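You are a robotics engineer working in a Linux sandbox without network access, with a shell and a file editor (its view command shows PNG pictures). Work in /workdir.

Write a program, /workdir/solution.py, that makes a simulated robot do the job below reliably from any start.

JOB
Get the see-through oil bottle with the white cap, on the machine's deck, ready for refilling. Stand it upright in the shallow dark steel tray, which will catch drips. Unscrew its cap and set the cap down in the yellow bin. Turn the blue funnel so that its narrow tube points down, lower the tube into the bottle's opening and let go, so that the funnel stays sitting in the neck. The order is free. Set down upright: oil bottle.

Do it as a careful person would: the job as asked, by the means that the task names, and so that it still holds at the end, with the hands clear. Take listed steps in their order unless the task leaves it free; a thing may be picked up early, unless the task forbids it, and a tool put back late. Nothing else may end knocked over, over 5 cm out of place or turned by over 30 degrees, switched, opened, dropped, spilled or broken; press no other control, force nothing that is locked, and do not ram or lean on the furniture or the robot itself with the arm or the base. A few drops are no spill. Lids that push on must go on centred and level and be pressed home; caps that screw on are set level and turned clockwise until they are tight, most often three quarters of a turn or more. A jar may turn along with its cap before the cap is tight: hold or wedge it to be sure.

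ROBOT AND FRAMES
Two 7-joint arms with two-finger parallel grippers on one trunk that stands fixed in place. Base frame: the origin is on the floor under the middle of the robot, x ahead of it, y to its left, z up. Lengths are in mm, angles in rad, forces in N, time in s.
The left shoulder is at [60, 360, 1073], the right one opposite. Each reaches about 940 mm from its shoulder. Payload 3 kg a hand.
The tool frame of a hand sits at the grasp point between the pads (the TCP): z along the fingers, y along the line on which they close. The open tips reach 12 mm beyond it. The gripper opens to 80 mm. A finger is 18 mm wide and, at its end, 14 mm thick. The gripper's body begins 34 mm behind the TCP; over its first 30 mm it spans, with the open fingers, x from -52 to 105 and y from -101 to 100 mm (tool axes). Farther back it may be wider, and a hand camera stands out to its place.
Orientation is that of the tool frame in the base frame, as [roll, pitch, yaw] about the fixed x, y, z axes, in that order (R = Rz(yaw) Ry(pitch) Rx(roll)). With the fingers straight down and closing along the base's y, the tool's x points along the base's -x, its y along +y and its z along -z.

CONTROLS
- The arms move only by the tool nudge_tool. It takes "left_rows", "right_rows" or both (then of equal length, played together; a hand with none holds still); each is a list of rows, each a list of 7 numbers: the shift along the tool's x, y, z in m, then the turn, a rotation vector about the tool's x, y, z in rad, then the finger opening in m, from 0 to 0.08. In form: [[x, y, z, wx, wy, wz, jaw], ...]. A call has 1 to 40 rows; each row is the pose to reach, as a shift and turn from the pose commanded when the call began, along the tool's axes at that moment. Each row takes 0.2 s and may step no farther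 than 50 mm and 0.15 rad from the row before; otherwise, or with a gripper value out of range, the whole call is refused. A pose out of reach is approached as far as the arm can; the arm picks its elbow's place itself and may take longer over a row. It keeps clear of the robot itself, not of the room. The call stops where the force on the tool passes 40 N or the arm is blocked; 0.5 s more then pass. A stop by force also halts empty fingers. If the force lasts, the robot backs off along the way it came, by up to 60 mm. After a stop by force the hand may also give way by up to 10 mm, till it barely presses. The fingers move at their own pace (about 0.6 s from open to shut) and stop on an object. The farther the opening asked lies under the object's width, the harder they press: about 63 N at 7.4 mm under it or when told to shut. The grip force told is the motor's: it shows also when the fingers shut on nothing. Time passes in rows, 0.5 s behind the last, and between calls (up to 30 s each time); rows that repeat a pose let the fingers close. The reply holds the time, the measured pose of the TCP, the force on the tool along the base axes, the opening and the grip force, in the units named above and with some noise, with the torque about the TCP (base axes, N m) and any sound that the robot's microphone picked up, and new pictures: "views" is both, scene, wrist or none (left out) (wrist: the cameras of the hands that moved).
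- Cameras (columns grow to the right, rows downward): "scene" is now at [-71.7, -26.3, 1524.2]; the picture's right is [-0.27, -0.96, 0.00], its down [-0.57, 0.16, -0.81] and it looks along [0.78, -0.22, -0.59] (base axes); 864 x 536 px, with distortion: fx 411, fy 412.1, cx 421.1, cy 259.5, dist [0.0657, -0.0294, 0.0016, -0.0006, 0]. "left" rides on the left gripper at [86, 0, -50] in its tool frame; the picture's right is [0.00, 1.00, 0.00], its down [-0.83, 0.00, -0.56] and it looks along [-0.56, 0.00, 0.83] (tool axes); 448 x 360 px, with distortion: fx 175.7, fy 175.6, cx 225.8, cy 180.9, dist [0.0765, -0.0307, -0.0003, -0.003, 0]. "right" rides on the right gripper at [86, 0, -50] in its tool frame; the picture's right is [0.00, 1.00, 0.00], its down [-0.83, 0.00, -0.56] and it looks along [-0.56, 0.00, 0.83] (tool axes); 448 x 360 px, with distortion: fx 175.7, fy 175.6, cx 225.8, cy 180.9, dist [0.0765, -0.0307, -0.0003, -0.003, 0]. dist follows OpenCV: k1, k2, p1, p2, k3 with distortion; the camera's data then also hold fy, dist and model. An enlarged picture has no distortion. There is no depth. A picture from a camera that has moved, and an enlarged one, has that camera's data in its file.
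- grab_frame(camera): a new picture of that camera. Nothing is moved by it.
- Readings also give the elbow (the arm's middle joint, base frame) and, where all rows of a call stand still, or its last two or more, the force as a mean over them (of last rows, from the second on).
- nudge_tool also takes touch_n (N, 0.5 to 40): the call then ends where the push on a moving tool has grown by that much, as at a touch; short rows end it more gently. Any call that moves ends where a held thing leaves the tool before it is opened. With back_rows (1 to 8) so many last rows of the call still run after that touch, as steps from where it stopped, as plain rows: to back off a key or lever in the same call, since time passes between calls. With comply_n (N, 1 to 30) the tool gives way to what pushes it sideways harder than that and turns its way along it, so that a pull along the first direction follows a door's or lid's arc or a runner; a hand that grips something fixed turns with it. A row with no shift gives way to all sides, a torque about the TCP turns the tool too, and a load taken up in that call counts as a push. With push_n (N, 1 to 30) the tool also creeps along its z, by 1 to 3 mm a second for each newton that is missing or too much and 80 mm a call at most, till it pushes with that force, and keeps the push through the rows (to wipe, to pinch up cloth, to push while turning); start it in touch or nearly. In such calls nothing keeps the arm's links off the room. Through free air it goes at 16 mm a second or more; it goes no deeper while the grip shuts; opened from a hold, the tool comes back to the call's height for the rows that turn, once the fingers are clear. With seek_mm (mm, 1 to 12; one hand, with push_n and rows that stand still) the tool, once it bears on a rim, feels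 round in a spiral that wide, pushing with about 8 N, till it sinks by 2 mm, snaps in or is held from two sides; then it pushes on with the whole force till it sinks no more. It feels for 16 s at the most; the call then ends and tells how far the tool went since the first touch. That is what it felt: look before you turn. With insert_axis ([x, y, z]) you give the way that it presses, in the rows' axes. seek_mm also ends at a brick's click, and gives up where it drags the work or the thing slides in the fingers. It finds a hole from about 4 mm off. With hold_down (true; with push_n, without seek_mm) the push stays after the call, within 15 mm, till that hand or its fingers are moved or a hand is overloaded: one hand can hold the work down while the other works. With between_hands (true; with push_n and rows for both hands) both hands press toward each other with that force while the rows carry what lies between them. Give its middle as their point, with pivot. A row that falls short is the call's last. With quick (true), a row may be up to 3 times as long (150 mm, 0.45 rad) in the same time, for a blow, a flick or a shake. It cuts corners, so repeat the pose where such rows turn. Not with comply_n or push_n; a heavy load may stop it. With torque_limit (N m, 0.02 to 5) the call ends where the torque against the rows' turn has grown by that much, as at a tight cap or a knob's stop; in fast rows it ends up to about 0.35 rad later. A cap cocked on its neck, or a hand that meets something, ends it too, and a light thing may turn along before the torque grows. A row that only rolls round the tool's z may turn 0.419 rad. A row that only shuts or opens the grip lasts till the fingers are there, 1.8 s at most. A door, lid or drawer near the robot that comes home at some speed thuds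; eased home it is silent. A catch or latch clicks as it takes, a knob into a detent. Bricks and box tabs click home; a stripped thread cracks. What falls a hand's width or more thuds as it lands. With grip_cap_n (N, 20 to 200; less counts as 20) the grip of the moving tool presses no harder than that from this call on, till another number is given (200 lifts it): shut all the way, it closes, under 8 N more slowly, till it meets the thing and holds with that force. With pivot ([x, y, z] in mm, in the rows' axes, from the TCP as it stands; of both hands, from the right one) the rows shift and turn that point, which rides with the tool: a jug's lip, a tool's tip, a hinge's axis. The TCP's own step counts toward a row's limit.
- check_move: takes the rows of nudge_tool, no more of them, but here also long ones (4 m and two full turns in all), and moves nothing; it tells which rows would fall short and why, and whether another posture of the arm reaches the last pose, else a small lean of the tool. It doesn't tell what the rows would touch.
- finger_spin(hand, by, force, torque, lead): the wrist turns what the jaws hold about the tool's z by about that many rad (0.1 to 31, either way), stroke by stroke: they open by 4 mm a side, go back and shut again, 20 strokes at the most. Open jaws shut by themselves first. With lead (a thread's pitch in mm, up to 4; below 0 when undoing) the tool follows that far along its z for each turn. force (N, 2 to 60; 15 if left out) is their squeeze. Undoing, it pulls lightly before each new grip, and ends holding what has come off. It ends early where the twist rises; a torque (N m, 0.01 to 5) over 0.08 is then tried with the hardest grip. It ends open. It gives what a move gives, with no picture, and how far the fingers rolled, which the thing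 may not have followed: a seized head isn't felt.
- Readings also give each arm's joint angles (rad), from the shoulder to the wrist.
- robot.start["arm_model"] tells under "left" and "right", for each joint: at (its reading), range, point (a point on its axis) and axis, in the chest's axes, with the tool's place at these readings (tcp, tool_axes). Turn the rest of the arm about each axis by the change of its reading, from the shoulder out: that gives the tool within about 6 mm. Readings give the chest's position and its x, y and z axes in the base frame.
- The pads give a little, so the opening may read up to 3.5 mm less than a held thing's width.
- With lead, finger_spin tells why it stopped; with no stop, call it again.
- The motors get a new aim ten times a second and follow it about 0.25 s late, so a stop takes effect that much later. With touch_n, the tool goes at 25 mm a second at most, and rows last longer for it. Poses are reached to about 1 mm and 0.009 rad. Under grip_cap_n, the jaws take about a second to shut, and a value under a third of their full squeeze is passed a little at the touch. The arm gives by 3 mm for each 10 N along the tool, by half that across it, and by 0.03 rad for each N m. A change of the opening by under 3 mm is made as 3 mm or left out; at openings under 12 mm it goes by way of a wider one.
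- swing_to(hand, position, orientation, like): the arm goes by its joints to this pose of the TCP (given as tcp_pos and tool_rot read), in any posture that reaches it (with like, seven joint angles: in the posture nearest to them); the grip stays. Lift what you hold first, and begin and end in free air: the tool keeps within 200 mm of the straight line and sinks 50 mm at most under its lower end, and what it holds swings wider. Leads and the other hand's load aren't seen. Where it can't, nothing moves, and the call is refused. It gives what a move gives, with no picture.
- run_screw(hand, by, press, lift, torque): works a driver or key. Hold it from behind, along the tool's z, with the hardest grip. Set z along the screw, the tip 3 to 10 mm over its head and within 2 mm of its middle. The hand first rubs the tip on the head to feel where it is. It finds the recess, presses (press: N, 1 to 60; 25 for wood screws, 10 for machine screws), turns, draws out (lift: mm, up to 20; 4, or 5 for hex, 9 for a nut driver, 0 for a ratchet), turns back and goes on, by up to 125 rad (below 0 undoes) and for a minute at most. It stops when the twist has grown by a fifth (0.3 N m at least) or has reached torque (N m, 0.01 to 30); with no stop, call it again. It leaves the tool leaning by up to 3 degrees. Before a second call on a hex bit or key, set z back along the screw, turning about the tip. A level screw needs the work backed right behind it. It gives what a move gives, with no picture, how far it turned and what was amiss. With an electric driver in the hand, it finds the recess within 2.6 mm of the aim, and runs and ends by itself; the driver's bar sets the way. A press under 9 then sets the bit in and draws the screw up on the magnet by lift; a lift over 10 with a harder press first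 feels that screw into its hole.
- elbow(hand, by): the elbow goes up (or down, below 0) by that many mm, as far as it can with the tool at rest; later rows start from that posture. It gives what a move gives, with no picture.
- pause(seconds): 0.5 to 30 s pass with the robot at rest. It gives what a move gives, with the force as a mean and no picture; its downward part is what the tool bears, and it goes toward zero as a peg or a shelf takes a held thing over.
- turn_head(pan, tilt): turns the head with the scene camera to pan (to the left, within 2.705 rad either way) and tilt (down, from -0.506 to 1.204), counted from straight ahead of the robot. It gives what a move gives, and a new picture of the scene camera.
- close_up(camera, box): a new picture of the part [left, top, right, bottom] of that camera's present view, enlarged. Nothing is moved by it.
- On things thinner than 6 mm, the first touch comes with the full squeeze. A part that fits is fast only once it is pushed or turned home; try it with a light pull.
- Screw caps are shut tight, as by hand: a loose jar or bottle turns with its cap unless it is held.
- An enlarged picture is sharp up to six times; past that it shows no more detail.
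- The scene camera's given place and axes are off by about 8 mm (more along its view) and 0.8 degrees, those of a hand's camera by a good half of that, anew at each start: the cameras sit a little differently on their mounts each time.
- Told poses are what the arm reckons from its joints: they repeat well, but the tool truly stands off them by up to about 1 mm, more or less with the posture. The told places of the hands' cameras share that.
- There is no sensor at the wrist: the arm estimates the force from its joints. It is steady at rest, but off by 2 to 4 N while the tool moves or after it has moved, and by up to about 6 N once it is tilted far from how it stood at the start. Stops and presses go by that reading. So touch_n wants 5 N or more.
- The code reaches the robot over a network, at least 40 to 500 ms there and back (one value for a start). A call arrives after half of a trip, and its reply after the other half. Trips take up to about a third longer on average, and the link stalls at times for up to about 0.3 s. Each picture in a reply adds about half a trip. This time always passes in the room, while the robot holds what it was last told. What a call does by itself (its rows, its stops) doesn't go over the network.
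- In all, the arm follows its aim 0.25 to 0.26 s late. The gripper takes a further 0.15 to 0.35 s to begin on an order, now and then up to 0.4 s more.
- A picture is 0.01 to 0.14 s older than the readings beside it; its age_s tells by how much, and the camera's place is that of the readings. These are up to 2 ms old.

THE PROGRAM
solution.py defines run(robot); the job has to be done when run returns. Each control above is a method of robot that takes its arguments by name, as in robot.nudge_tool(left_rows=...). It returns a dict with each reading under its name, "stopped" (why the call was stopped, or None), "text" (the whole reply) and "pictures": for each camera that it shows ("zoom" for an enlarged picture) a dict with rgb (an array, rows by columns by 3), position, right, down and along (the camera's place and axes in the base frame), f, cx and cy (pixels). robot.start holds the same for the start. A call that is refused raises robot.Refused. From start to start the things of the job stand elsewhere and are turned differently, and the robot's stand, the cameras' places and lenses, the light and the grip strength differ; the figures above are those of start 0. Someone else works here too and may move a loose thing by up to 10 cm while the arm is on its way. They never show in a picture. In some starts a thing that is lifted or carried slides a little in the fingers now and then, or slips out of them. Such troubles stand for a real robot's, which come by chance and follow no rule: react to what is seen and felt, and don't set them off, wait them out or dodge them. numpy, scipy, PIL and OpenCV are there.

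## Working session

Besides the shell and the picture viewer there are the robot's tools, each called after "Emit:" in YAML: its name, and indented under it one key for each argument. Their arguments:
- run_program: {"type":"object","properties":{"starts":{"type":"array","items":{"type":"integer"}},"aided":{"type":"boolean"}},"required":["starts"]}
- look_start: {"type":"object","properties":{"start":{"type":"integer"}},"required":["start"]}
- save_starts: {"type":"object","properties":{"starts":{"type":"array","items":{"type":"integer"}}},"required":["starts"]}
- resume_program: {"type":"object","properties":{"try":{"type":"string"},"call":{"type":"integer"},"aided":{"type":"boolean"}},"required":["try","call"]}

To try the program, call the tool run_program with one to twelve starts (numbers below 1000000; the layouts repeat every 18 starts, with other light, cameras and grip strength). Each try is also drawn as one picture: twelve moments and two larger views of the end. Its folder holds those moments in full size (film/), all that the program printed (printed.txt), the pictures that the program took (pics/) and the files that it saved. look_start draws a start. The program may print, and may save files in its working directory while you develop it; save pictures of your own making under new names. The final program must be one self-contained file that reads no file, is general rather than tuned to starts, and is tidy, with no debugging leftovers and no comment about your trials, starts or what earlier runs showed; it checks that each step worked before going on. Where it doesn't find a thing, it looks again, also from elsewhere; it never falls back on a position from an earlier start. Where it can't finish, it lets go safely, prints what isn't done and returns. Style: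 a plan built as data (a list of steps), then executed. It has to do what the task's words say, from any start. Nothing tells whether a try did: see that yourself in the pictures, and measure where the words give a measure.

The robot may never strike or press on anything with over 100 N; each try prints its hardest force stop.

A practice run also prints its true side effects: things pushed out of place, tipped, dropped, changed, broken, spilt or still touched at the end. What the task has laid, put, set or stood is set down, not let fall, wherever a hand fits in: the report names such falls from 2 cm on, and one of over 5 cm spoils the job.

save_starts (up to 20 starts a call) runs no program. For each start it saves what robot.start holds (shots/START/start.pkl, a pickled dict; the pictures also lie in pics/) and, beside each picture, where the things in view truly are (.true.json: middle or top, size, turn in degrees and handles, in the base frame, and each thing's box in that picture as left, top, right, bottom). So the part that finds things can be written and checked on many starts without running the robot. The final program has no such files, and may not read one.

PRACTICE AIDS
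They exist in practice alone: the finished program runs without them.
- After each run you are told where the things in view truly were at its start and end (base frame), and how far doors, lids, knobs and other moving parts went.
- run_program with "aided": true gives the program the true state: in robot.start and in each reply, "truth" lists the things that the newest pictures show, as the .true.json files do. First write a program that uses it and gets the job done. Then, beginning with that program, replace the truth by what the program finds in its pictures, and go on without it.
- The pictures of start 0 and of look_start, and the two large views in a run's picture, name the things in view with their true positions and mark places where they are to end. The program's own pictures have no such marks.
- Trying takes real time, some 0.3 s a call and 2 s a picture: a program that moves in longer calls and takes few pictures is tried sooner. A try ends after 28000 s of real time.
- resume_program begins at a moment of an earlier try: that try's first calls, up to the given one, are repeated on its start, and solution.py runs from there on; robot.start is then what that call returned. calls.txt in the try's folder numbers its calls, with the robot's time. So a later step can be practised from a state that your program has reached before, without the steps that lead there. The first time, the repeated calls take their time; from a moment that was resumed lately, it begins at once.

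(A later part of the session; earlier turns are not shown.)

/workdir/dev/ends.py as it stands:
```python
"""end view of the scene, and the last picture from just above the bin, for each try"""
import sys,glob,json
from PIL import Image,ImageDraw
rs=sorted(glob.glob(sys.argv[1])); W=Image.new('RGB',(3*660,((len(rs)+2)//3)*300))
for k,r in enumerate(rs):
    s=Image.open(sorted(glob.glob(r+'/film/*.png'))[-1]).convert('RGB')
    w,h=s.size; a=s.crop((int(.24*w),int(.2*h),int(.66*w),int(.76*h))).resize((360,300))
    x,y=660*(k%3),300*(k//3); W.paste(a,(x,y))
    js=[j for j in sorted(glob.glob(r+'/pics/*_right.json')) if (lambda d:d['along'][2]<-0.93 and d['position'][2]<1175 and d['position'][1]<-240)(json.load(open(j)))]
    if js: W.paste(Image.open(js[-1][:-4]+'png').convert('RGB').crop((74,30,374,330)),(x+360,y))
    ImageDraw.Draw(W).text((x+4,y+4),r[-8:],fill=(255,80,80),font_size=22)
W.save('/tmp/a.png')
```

Emit:
run_program:
  starts: [536,537,538,539,540,541,542,543,544,545,546,553]
  aided: false

```text
start 536: the program ran to its end; ended at 307 s after 138 calls; force stops 0; side effects: none; picture: runs/058_start536/film.png
truly, at the start (base frame, mm): lube oil bottle middle [810.0, -251.0, 959.0], turned 126.0 degrees; purge tray middle [890.0, 100.0, 880.0], turned 0.0 degrees; yellow regrind bin middle [919.0, -591.0, 910.0], turned -45.0 degrees; funnel middle [860.0, -120.0, 922.0], turned -90.0 degrees; oil bottle top [810.0, -251.0, 864.0], turned 126.0 degrees; lube oil bottle cap middle [810.0, -251.0, 1053.0], turned 126.0 degrees
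truly, at the end (base frame, mm): lube oil bottle middle [849.0, 47.0, 963.0], turned 133.0 degrees; purge tray middle [890.0, 100.0, 880.0], turned 0.0 degrees; yellow regrind bin middle [919.0, -591.0, 910.0], turned -45.0 degrees; funnel middle [849.0, 57.0, 1070.0], turned 90.0 degrees; oil bottle top [849.0, 47.0, 868.0], turned 133.0 degrees
Done.

start 537: the program ran to its end; ended at 291 s after 139 calls; force stops 0; side effects: none; picture: runs/058_start537/film.png
truly, at the start (base frame, mm): lube oil bottle middle [888.0, -201.0, 959.0], turned -73.0 degrees; purge tray middle [840.0, 150.0, 880.0], turned 0.0 degrees; yellow regrind bin middle [916.0, -460.0, 910.0], turned 8.0 degrees; funnel middle [746.0, -148.0, 922.0], turned 89.0 degrees; oil bottle top [888.0, -201.0, 864.0], turned -73.0 degrees; lube oil bottle cap middle [888.0, -201.0, 1053.0], turned -73.0 degrees
truly, at the end (base frame, mm): lube oil bottle middle [796.0, 55.0, 963.0], turned -56.0 degrees; purge tray middle [840.0, 150.0, 880.0], turned 0.0 degrees; yellow regrind bin middle [916.0, -460.0, 910.0], turned 8.0 degrees; funnel middle [803.0, 48.0, 1070.0], turned -48.0 degrees; oil bottle top [796.0, 55.0, 868.0], turned -56.0 degrees
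truly, parts that move: injection unit slides from 0 (shut) to 240 (open) mm: 0 at the start, 0 to 0 on the way, 0 at the end
Done.

start 538: the program ran to its end; ended at 279 s after 133 calls; force stops 0; side effects: none; picture: runs/058_start538/film.png
truly, at the start (base frame, mm): lube oil bottle middle [925.0, -218.0, 959.0], turned 97.0 degrees; purge tray middle [808.0, 179.0, 880.0], turned -86.0 degrees; yellow regrind bin middle [837.0, -448.0, 910.0], turned 54.0 degrees; funnel middle [778.0, -155.0, 922.0], turned 89.0 degrees; oil bottle top [925.0, -218.0, 864.0], turned 97.0 degrees
truly, at the end (base frame, mm): lube oil bottle middle [726.0, 144.0, 963.0], turned 134.0 degrees; purge tray middle [808.0, 179.0, 880.0], turned -86.0 degrees; yellow regrind bin middle [837.0, -448.0, 910.0], turned 54.0 degrees; funnel middle [733.0, 137.0, 1070.0], turned -48.0 degrees; oil bottle top [726.0, 144.0, 868.0], turned 134.0 degrees; work gloves middle [768.0, 498.0, 873.0], turned -85.0 degrees
truly, parts that move: injection unit slides from 0 (shut) to 240 (open) mm: 0 at the start, 0 to 0 on the way, 0 at the end
Done.

start 539: the program ran to its end; ended at 295 s after 141 calls; force stops 0; side effects: none; picture: runs/058_start539/film.png
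truly, at the start (base frame, mm): lube oil bottle middle [929.0, -105.0, 959.0], turned 11.0 degrees; purge tray middle [840.0, 100.0, 880.0], turned 0.0 degrees; yellow regrind bin middle [803.0, -560.0, 910.0], turned -86.0 degrees; funnel middle [810.0, -120.0, 922.0], turned -90.0 degrees; oil bottle top [929.0, -105.0, 864.0], turned 11.0 degrees
truly, at the end (base frame, mm): lube oil bottle middle [794.0, 50.0, 963.0], turned 30.0 degrees; purge tray middle [840.0, 100.0, 880.0], turned 0.0 degrees; yellow regrind bin middle [803.0, -560.0, 910.0], turned -86.0 degrees; funnel middle [794.0, 60.0, 1070.0], turned 93.0 degrees; oil bottle top [794.0, 50.0, 868.0], turned 30.0 degrees
truly, parts that move: injection unit slides from 0 (shut) to 240 (open) mm: 0 at the start, 0 to 0 on the way, 0 at the end
Done.

start 540: the program ran to its end; ended at 331 s after 139 calls; force stops 0; side effects: none; picture: runs/058_start540/film.png
truly, at the start (base frame, mm): lube oil bottle middle [868.0, -199.0, 959.0], turned -148.0 degrees; purge tray middle [890.0, 150.0, 880.0], turned 0.0 degrees; yellow regrind bin middle [863.0, -490.0, 910.0], turned -123.0 degrees; funnel middle [860.0, -70.0, 922.0], turned -90.0 degrees; oil bottle top [868.0, -199.0, 864.0], turned -148.0 degrees; lube oil bottle cap middle [868.0, -199.0, 1053.0], turned -148.0 degrees
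truly, at the end (base frame, mm): lube oil bottle middle [847.0, 50.0, 963.0], turned -137.0 degrees; purge tray middle [890.0, 150.0, 880.0], turned 0.0 degrees; yellow regrind bin middle [863.0, -490.0, 910.0], turned -123.0 degrees; funnel middle [837.0, 49.0, 1070.0], turned -175.0 degrees; oil bottle top [847.0, 50.0, 868.0], turned -137.0 degrees
truly, parts that move: injection unit slides from 0 (shut) to 240 (open) mm: 0 at the start, 0 to 0 on the way, 0 at the end
Done.

start 541: the program ran to its end; ended at 302 s after 141 calls; force stops 0; side effects: none; picture: runs/058_start541/film.png
truly, at the start (base frame, mm): lube oil bottle middle [880.0, -216.0, 959.0], turned -148.0 degrees; purge tray middle [749.0, 78.0, 880.0], turned -91.0 degrees; yellow regrind bin middle [842.0, -487.0, 910.0], turned -147.0 degrees; funnel middle [678.0, -183.0, 922.0], turned -100.0 degrees; oil bottle top [880.0, -216.0, 864.0], turned -148.0 degrees; lube oil bottle cap middle [880.0, -216.0, 1053.0], turned -148.0 degrees
truly, at the end (base frame, mm): lube oil bottle middle [745.0, 83.0, 963.0], turned -129.0 degrees; purge tray middle [749.0, 78.0, 880.0], turned -91.0 degrees; yellow regrind bin middle [842.0, -487.0, 910.0], turned -147.0 degrees; funnel middle [735.0, 83.0, 1071.0], turned -180.0 degrees; oil bottle top [745.0, 83.0, 868.0], turned -129.0 degrees; work gloves middle [768.0, 398.0, 873.0], turned -85.0 degrees
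truly, parts that move: injection unit slides from 0 (shut) to 240 (open) mm: 0 at the start, 0 to 0 on the way, 0 at the end
Done.

start 542: the program ran to its end; ended at 334 s after 139 calls; force stops 0; side effects: none; picture: runs/058_start542/film.png
truly, at the start (base frame, mm): lube oil bottle middle [939.0, -290.0, 959.0], turned -178.0 degrees; purge tray middle [822.0, 140.0, 880.0], turned 83.0 degrees; yellow regrind bin middle [835.0, -487.0, 910.0], turned -174.0 degrees; funnel middle [762.0, -88.0, 922.0], turned -30.0 degrees; oil bottle top [939.0, -290.0, 864.0], turned -178.0 degrees; lube oil bottle cap middle [939.0, -290.0, 1053.0], turned -178.0 degrees
truly, at the end (base frame, mm): lube oil bottle middle [747.0, 102.0, 963.0], turned -145.0 degrees; purge tray middle [822.0, 140.0, 880.0], turned 83.0 degrees; yellow regrind bin middle [835.0, -487.0, 910.0], turned -174.0 degrees; funnel middle [750.0, 111.0, 1070.0], turned 73.0 degrees; oil bottle top [747.0, 102.0, 868.0], turned -145.0 degrees
truly, parts that move: injection unit slides from 0 (shut) to 240 (open) mm: 0 at the start, 0 to 0 on the way, 0 at the end
Done.

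start 543: the program ran to its end; ended at 295 s after 133 calls; force stops 0; side effects: none; picture: runs/058_start543/film.png
truly, at the start (base frame, mm): lube oil bottle middle [889.0, -321.0, 959.0], turned -75.0 degrees; purge tray middle [838.0, 87.0, 880.0], turned -85.0 degrees; yellow regrind bin middle [727.0, -504.0, 910.0], turned -37.0 degrees; funnel middle [760.0, -120.0, 922.0], turned -90.0 degrees; oil bottle top [889.0, -321.0, 864.0], turned -75.0 degrees
truly, at the end (base frame, mm): lube oil bottle middle [790.0, 49.0, 963.0], turned -49.0 degrees; purge tray middle [838.0, 87.0, 880.0], turned -85.0 degrees; yellow regrind bin middle [727.0, -504.0, 910.0], turned -36.0 degrees; funnel middle [790.0, 59.0, 1070.0], turned 90.0 degrees; oil bottle top [790.0, 49.0, 868.0], turned -49.0 degrees; work gloves middle [768.0, 398.0, 873.0], turned -85.0 degrees
truly, parts that move: injection unit slides from 0 (shut) to 240 (open) mm: 0 at the start, 0 to 0 on the way, 0 at the end
Done.

start 544: the program ran to its end; ended at 304 s after 140 calls; force stops 0; side effects: none; picture: runs/058_start544/film.png
truly, at the start (base frame, mm): lube oil bottle middle [749.0, -203.0, 959.0], turned -124.0 degrees; purge tray middle [792.0, 147.0, 880.0], turned 85.0 degrees; yellow regrind bin middle [878.0, -424.0, 910.0], turned -161.0 degrees; funnel middle [810.0, -70.0, 922.0], turned -90.0 degrees; oil bottle top [749.0, -203.0, 864.0], turned -124.0 degrees; lube oil bottle cap middle [749.0, -203.0, 1053.0], turned -124.0 degrees
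truly, at the end (base frame, mm): lube oil bottle middle [753.0, 106.0, 963.0], turned -105.0 degrees; purge tray middle [792.0, 147.0, 880.0], turned 85.0 degrees; yellow regrind bin middle [878.0, -424.0, 910.0], turned -161.0 degrees; funnel middle [752.0, 116.0, 1070.0], turned 96.0 degrees; oil bottle top [753.0, 106.0, 868.0], turned -105.0 degrees
truly, parts that move: injection unit slides from 0 (shut) to 240 (open) mm: 0 at the start, 0 to 0 on the way, 0 at the end
Done.

start 545: the program ran to its end; ended at 316 s after 142 calls; force stops 0; side effects: none; picture: runs/058_start545/film.png
truly, at the start (base frame, mm): lube oil bottle middle [793.0, -277.0, 959.0], turned -95.0 degrees; purge tray middle [840.0, 150.0, 880.0], turned 0.0 degrees; yellow regrind bin middle [804.0, -458.0, 910.0], turned 116.0 degrees; funnel middle [945.0, -158.0, 922.0], turned -136.0 degrees; oil bottle top [793.0, -277.0, 864.0], turned -95.0 degrees; lube oil bottle cap middle [793.0, -277.0, 1053.0], turned -95.0 degrees
truly, at the end (base frame, mm): lube oil bottle middle [794.0, 57.0, 963.0], turned -64.0 degrees; purge tray middle [840.0, 150.0, 880.0], turned 0.0 degrees; yellow regrind bin middle [804.0, -458.0, 910.0], turned 116.0 degrees; funnel middle [784.0, 57.0, 1070.0], turned 180.0 degrees; oil bottle top [794.0, 57.0, 868.0], turned -64.0 degrees
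truly, parts that move: injection unit slides from 0 (shut) to 240 (open) mm: 0 at the start, 0 to 0 on the way, 0 at the end
Done.

start 546: the program ran to its end; ended at 347 s after 138 calls; force stops 0; side effects: none; picture: runs/058_start546/film.png
truly, at the start (base frame, mm): lube oil bottle middle [767.0, -259.0, 959.0], turned 117.0 degrees; purge tray middle [836.0, 69.0, 880.0], turned -117.0 degrees; yellow regrind bin middle [893.0, -429.0, 910.0], turned -83.0 degrees; funnel middle [933.0, -173.0, 922.0], turned 4.0 degrees; oil bottle top [767.0, -259.0, 864.0], turned 117.0 degrees; lube oil bottle cap middle [767.0, -259.0, 1053.0], turned 117.0 degrees
truly, at the end (base frame, mm): lube oil bottle middle [796.0, 31.0, 963.0], turned 126.0 degrees; purge tray middle [836.0, 69.0, 880.0], turned -117.0 degrees; yellow regrind bin middle [893.0, -429.0, 910.0], turned -83.0 degrees; funnel middle [804.0, 37.0, 1069.0], turned 39.0 degrees; oil bottle top [796.0, 31.0, 868.0], turned 126.0 degrees
truly, parts that move: injection unit slides from 0 (shut) to 240 (open) mm: 0 at the start, 0 to 0 on the way, 0 at the end
Done.

start 553: the program ran to its end; ended at 273 s after 134 calls; force stops 0; side effects: none; picture: runs/058_start553/film.png
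truly, at the start (base frame, mm): lube oil bottle middle [778.0, -368.0, 959.0], turned -9.0 degrees; purge tray middle [840.0, 150.0, 880.0], turned 0.0 degrees; yellow regrind bin middle [941.0, -451.0, 910.0], turned 79.0 degrees; funnel middle [941.0, -236.0, 922.0], turned 39.0 degrees; oil bottle top [778.0, -368.0, 864.0], turned -9.0 degrees; lube oil bottle cap middle [778.0, -368.0, 1053.0], turned -9.0 degrees
truly, at the end (base frame, mm): lube oil bottle middle [799.0, 55.0, 963.0], turned 21.0 degrees; purge tray middle [840.0, 150.0, 880.0], turned 0.0 degrees; yellow regrind bin middle [941.0, -451.0, 910.0], turned 79.0 degrees; funnel middle [809.0, 54.0, 1070.0], turned -2.0 degrees; oil bottle top [799.0, 55.0, 868.0], turned 21.0 degrees
truly, parts that move: injection unit slides from 0 (shut) to 240 (open) mm: 0 at the start, 0 to 0 on the way, 0 at the end
Done.
```

```bash
cd /workdir && python3 dev/ends.py 'runs/058*' && cmp solution.py runs/058_start553/solution.py && echo same && grep -n -E "truth|open\(|pickle|imwrite|note\(|start [0-9]" solution.py; awk 'length>120' solution.py | wc -l
```

```text
same
0
```

View /tmp/a.png

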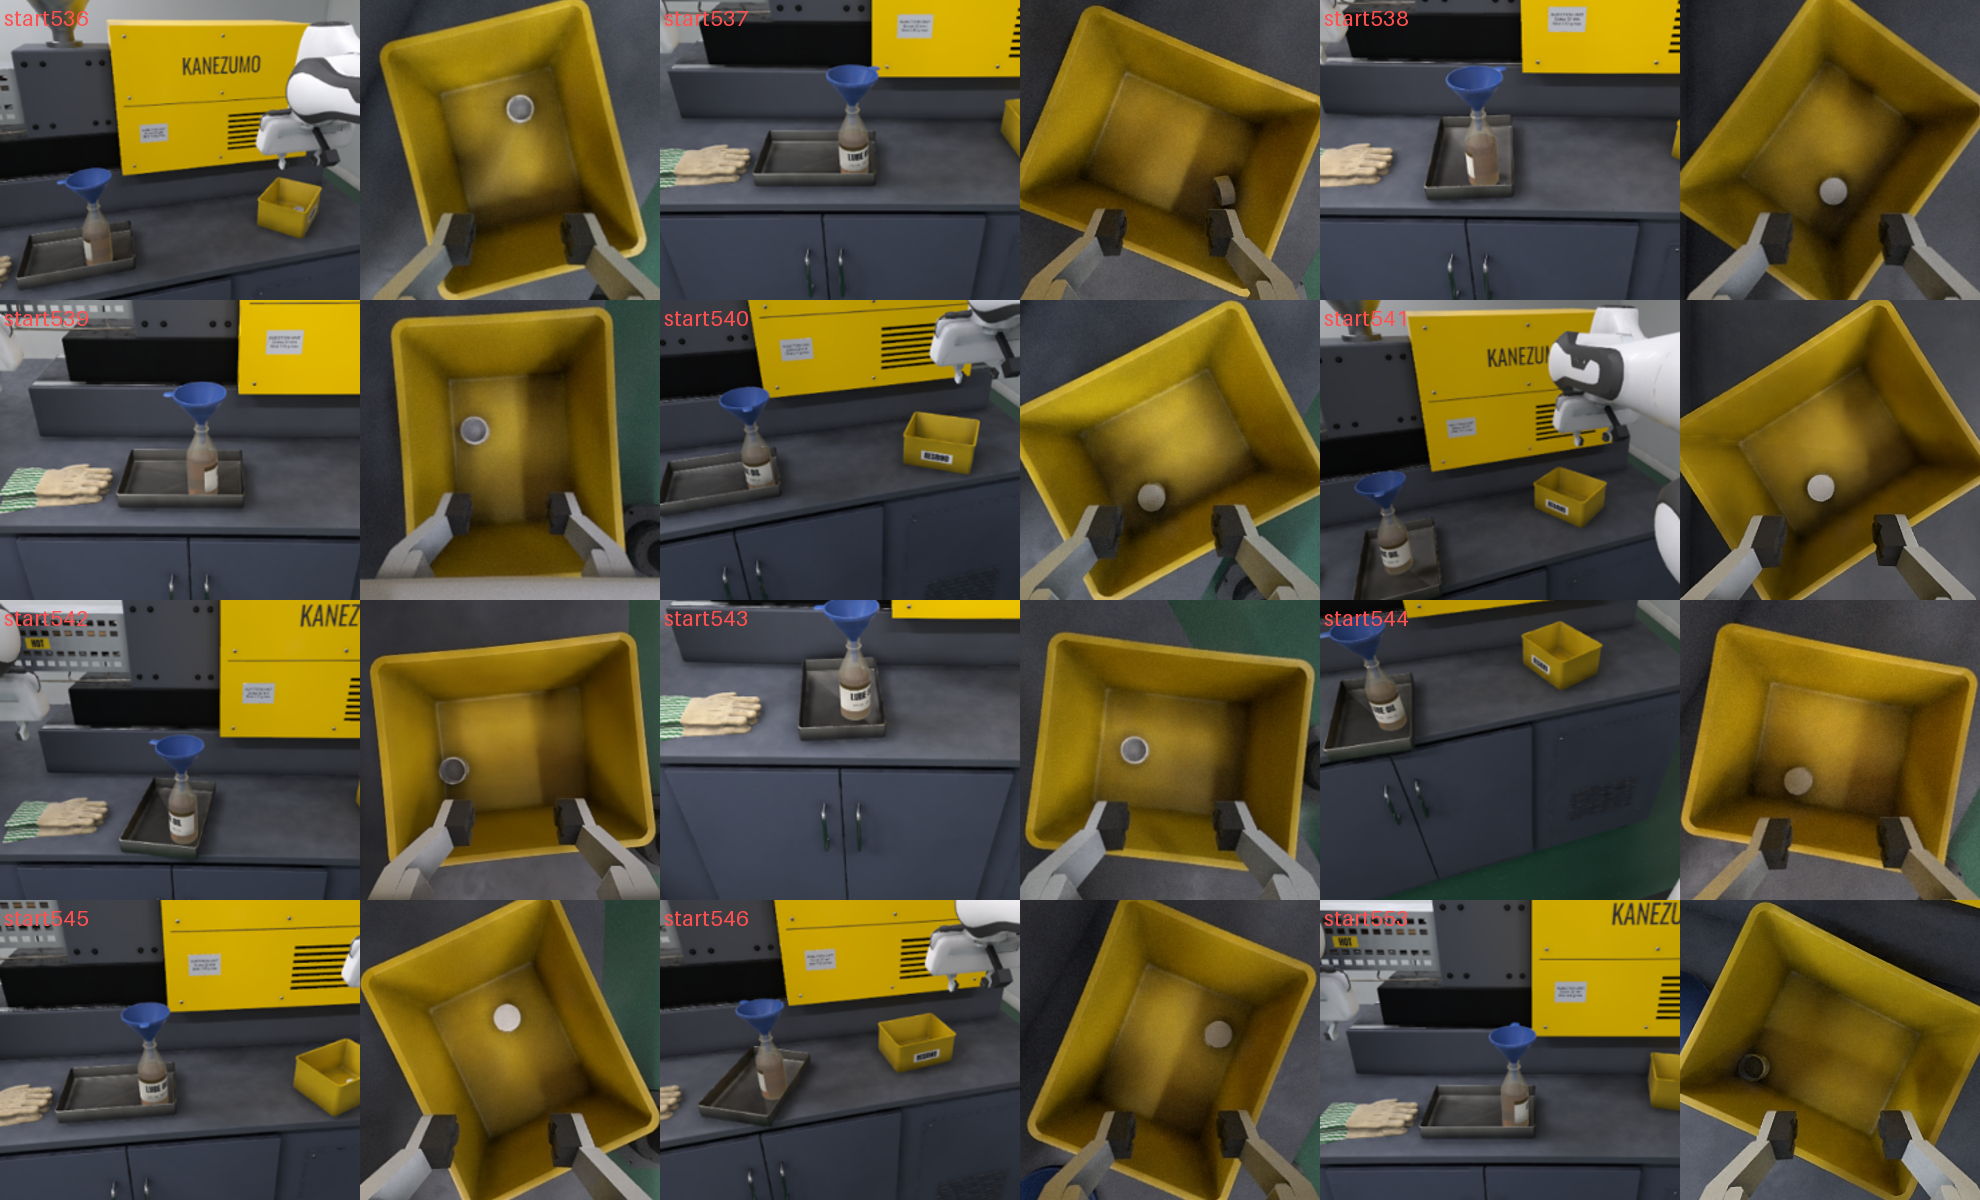

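```bash
cd /workdir && for b in 051 055 056 057 058; do echo "== $b $(ls -d runs/${b}_* | wc -l)"; grep -v "^Done" runs/${b}_*/printed.txt | cut -c1-170; done
```

```text
== 051 12
runs/051_start405/printed.txt:While trying to set the cap down in the bin: the cap has slipped out of the right hand.
runs/051_start405/printed.txt:While trying to set the cap down in the bin: the left hand has no room to grip the cap.
runs/051_start405/printed.txt:While trying to set the cap down in the bin: the left hand has no room to grip the cap.
runs/051_start405/printed.txt:While trying to set the cap down in the bin: the left hand has no room to grip the cap.
runs/051_start405/printed.txt:While trying to set the cap down in the bin: the left hand has no room to grip the cap.
runs/051_start405/printed.txt:Not done: set the cap down in the bin.
runs/051_start409/printed.txt:While trying to seat the funnel in the neck: the funnel is not to be seen.
== 055 12
== 056 12
runs/056_start513/printed.txt:While trying to unscrew the cap: the right hand stopped: stopped in row 1 (right hand): the held thing left the tool; the commanded pose is 
runs/056_start516/printed.txt:While trying to unscrew the cap: the bottle is not to be seen.
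runs/056_start520/printed.txt:While trying to turn the funnel over: the funnel has slipped out of the right hand.
== 057 12
runs/057_start534/printed.txt:While trying to set the cap down in the bin: the cap has slipped out of the right hand.
runs/057_start535/printed.txt:While trying to seat the funnel in the neck: the funnel is not to be seen.
== 058 12
```

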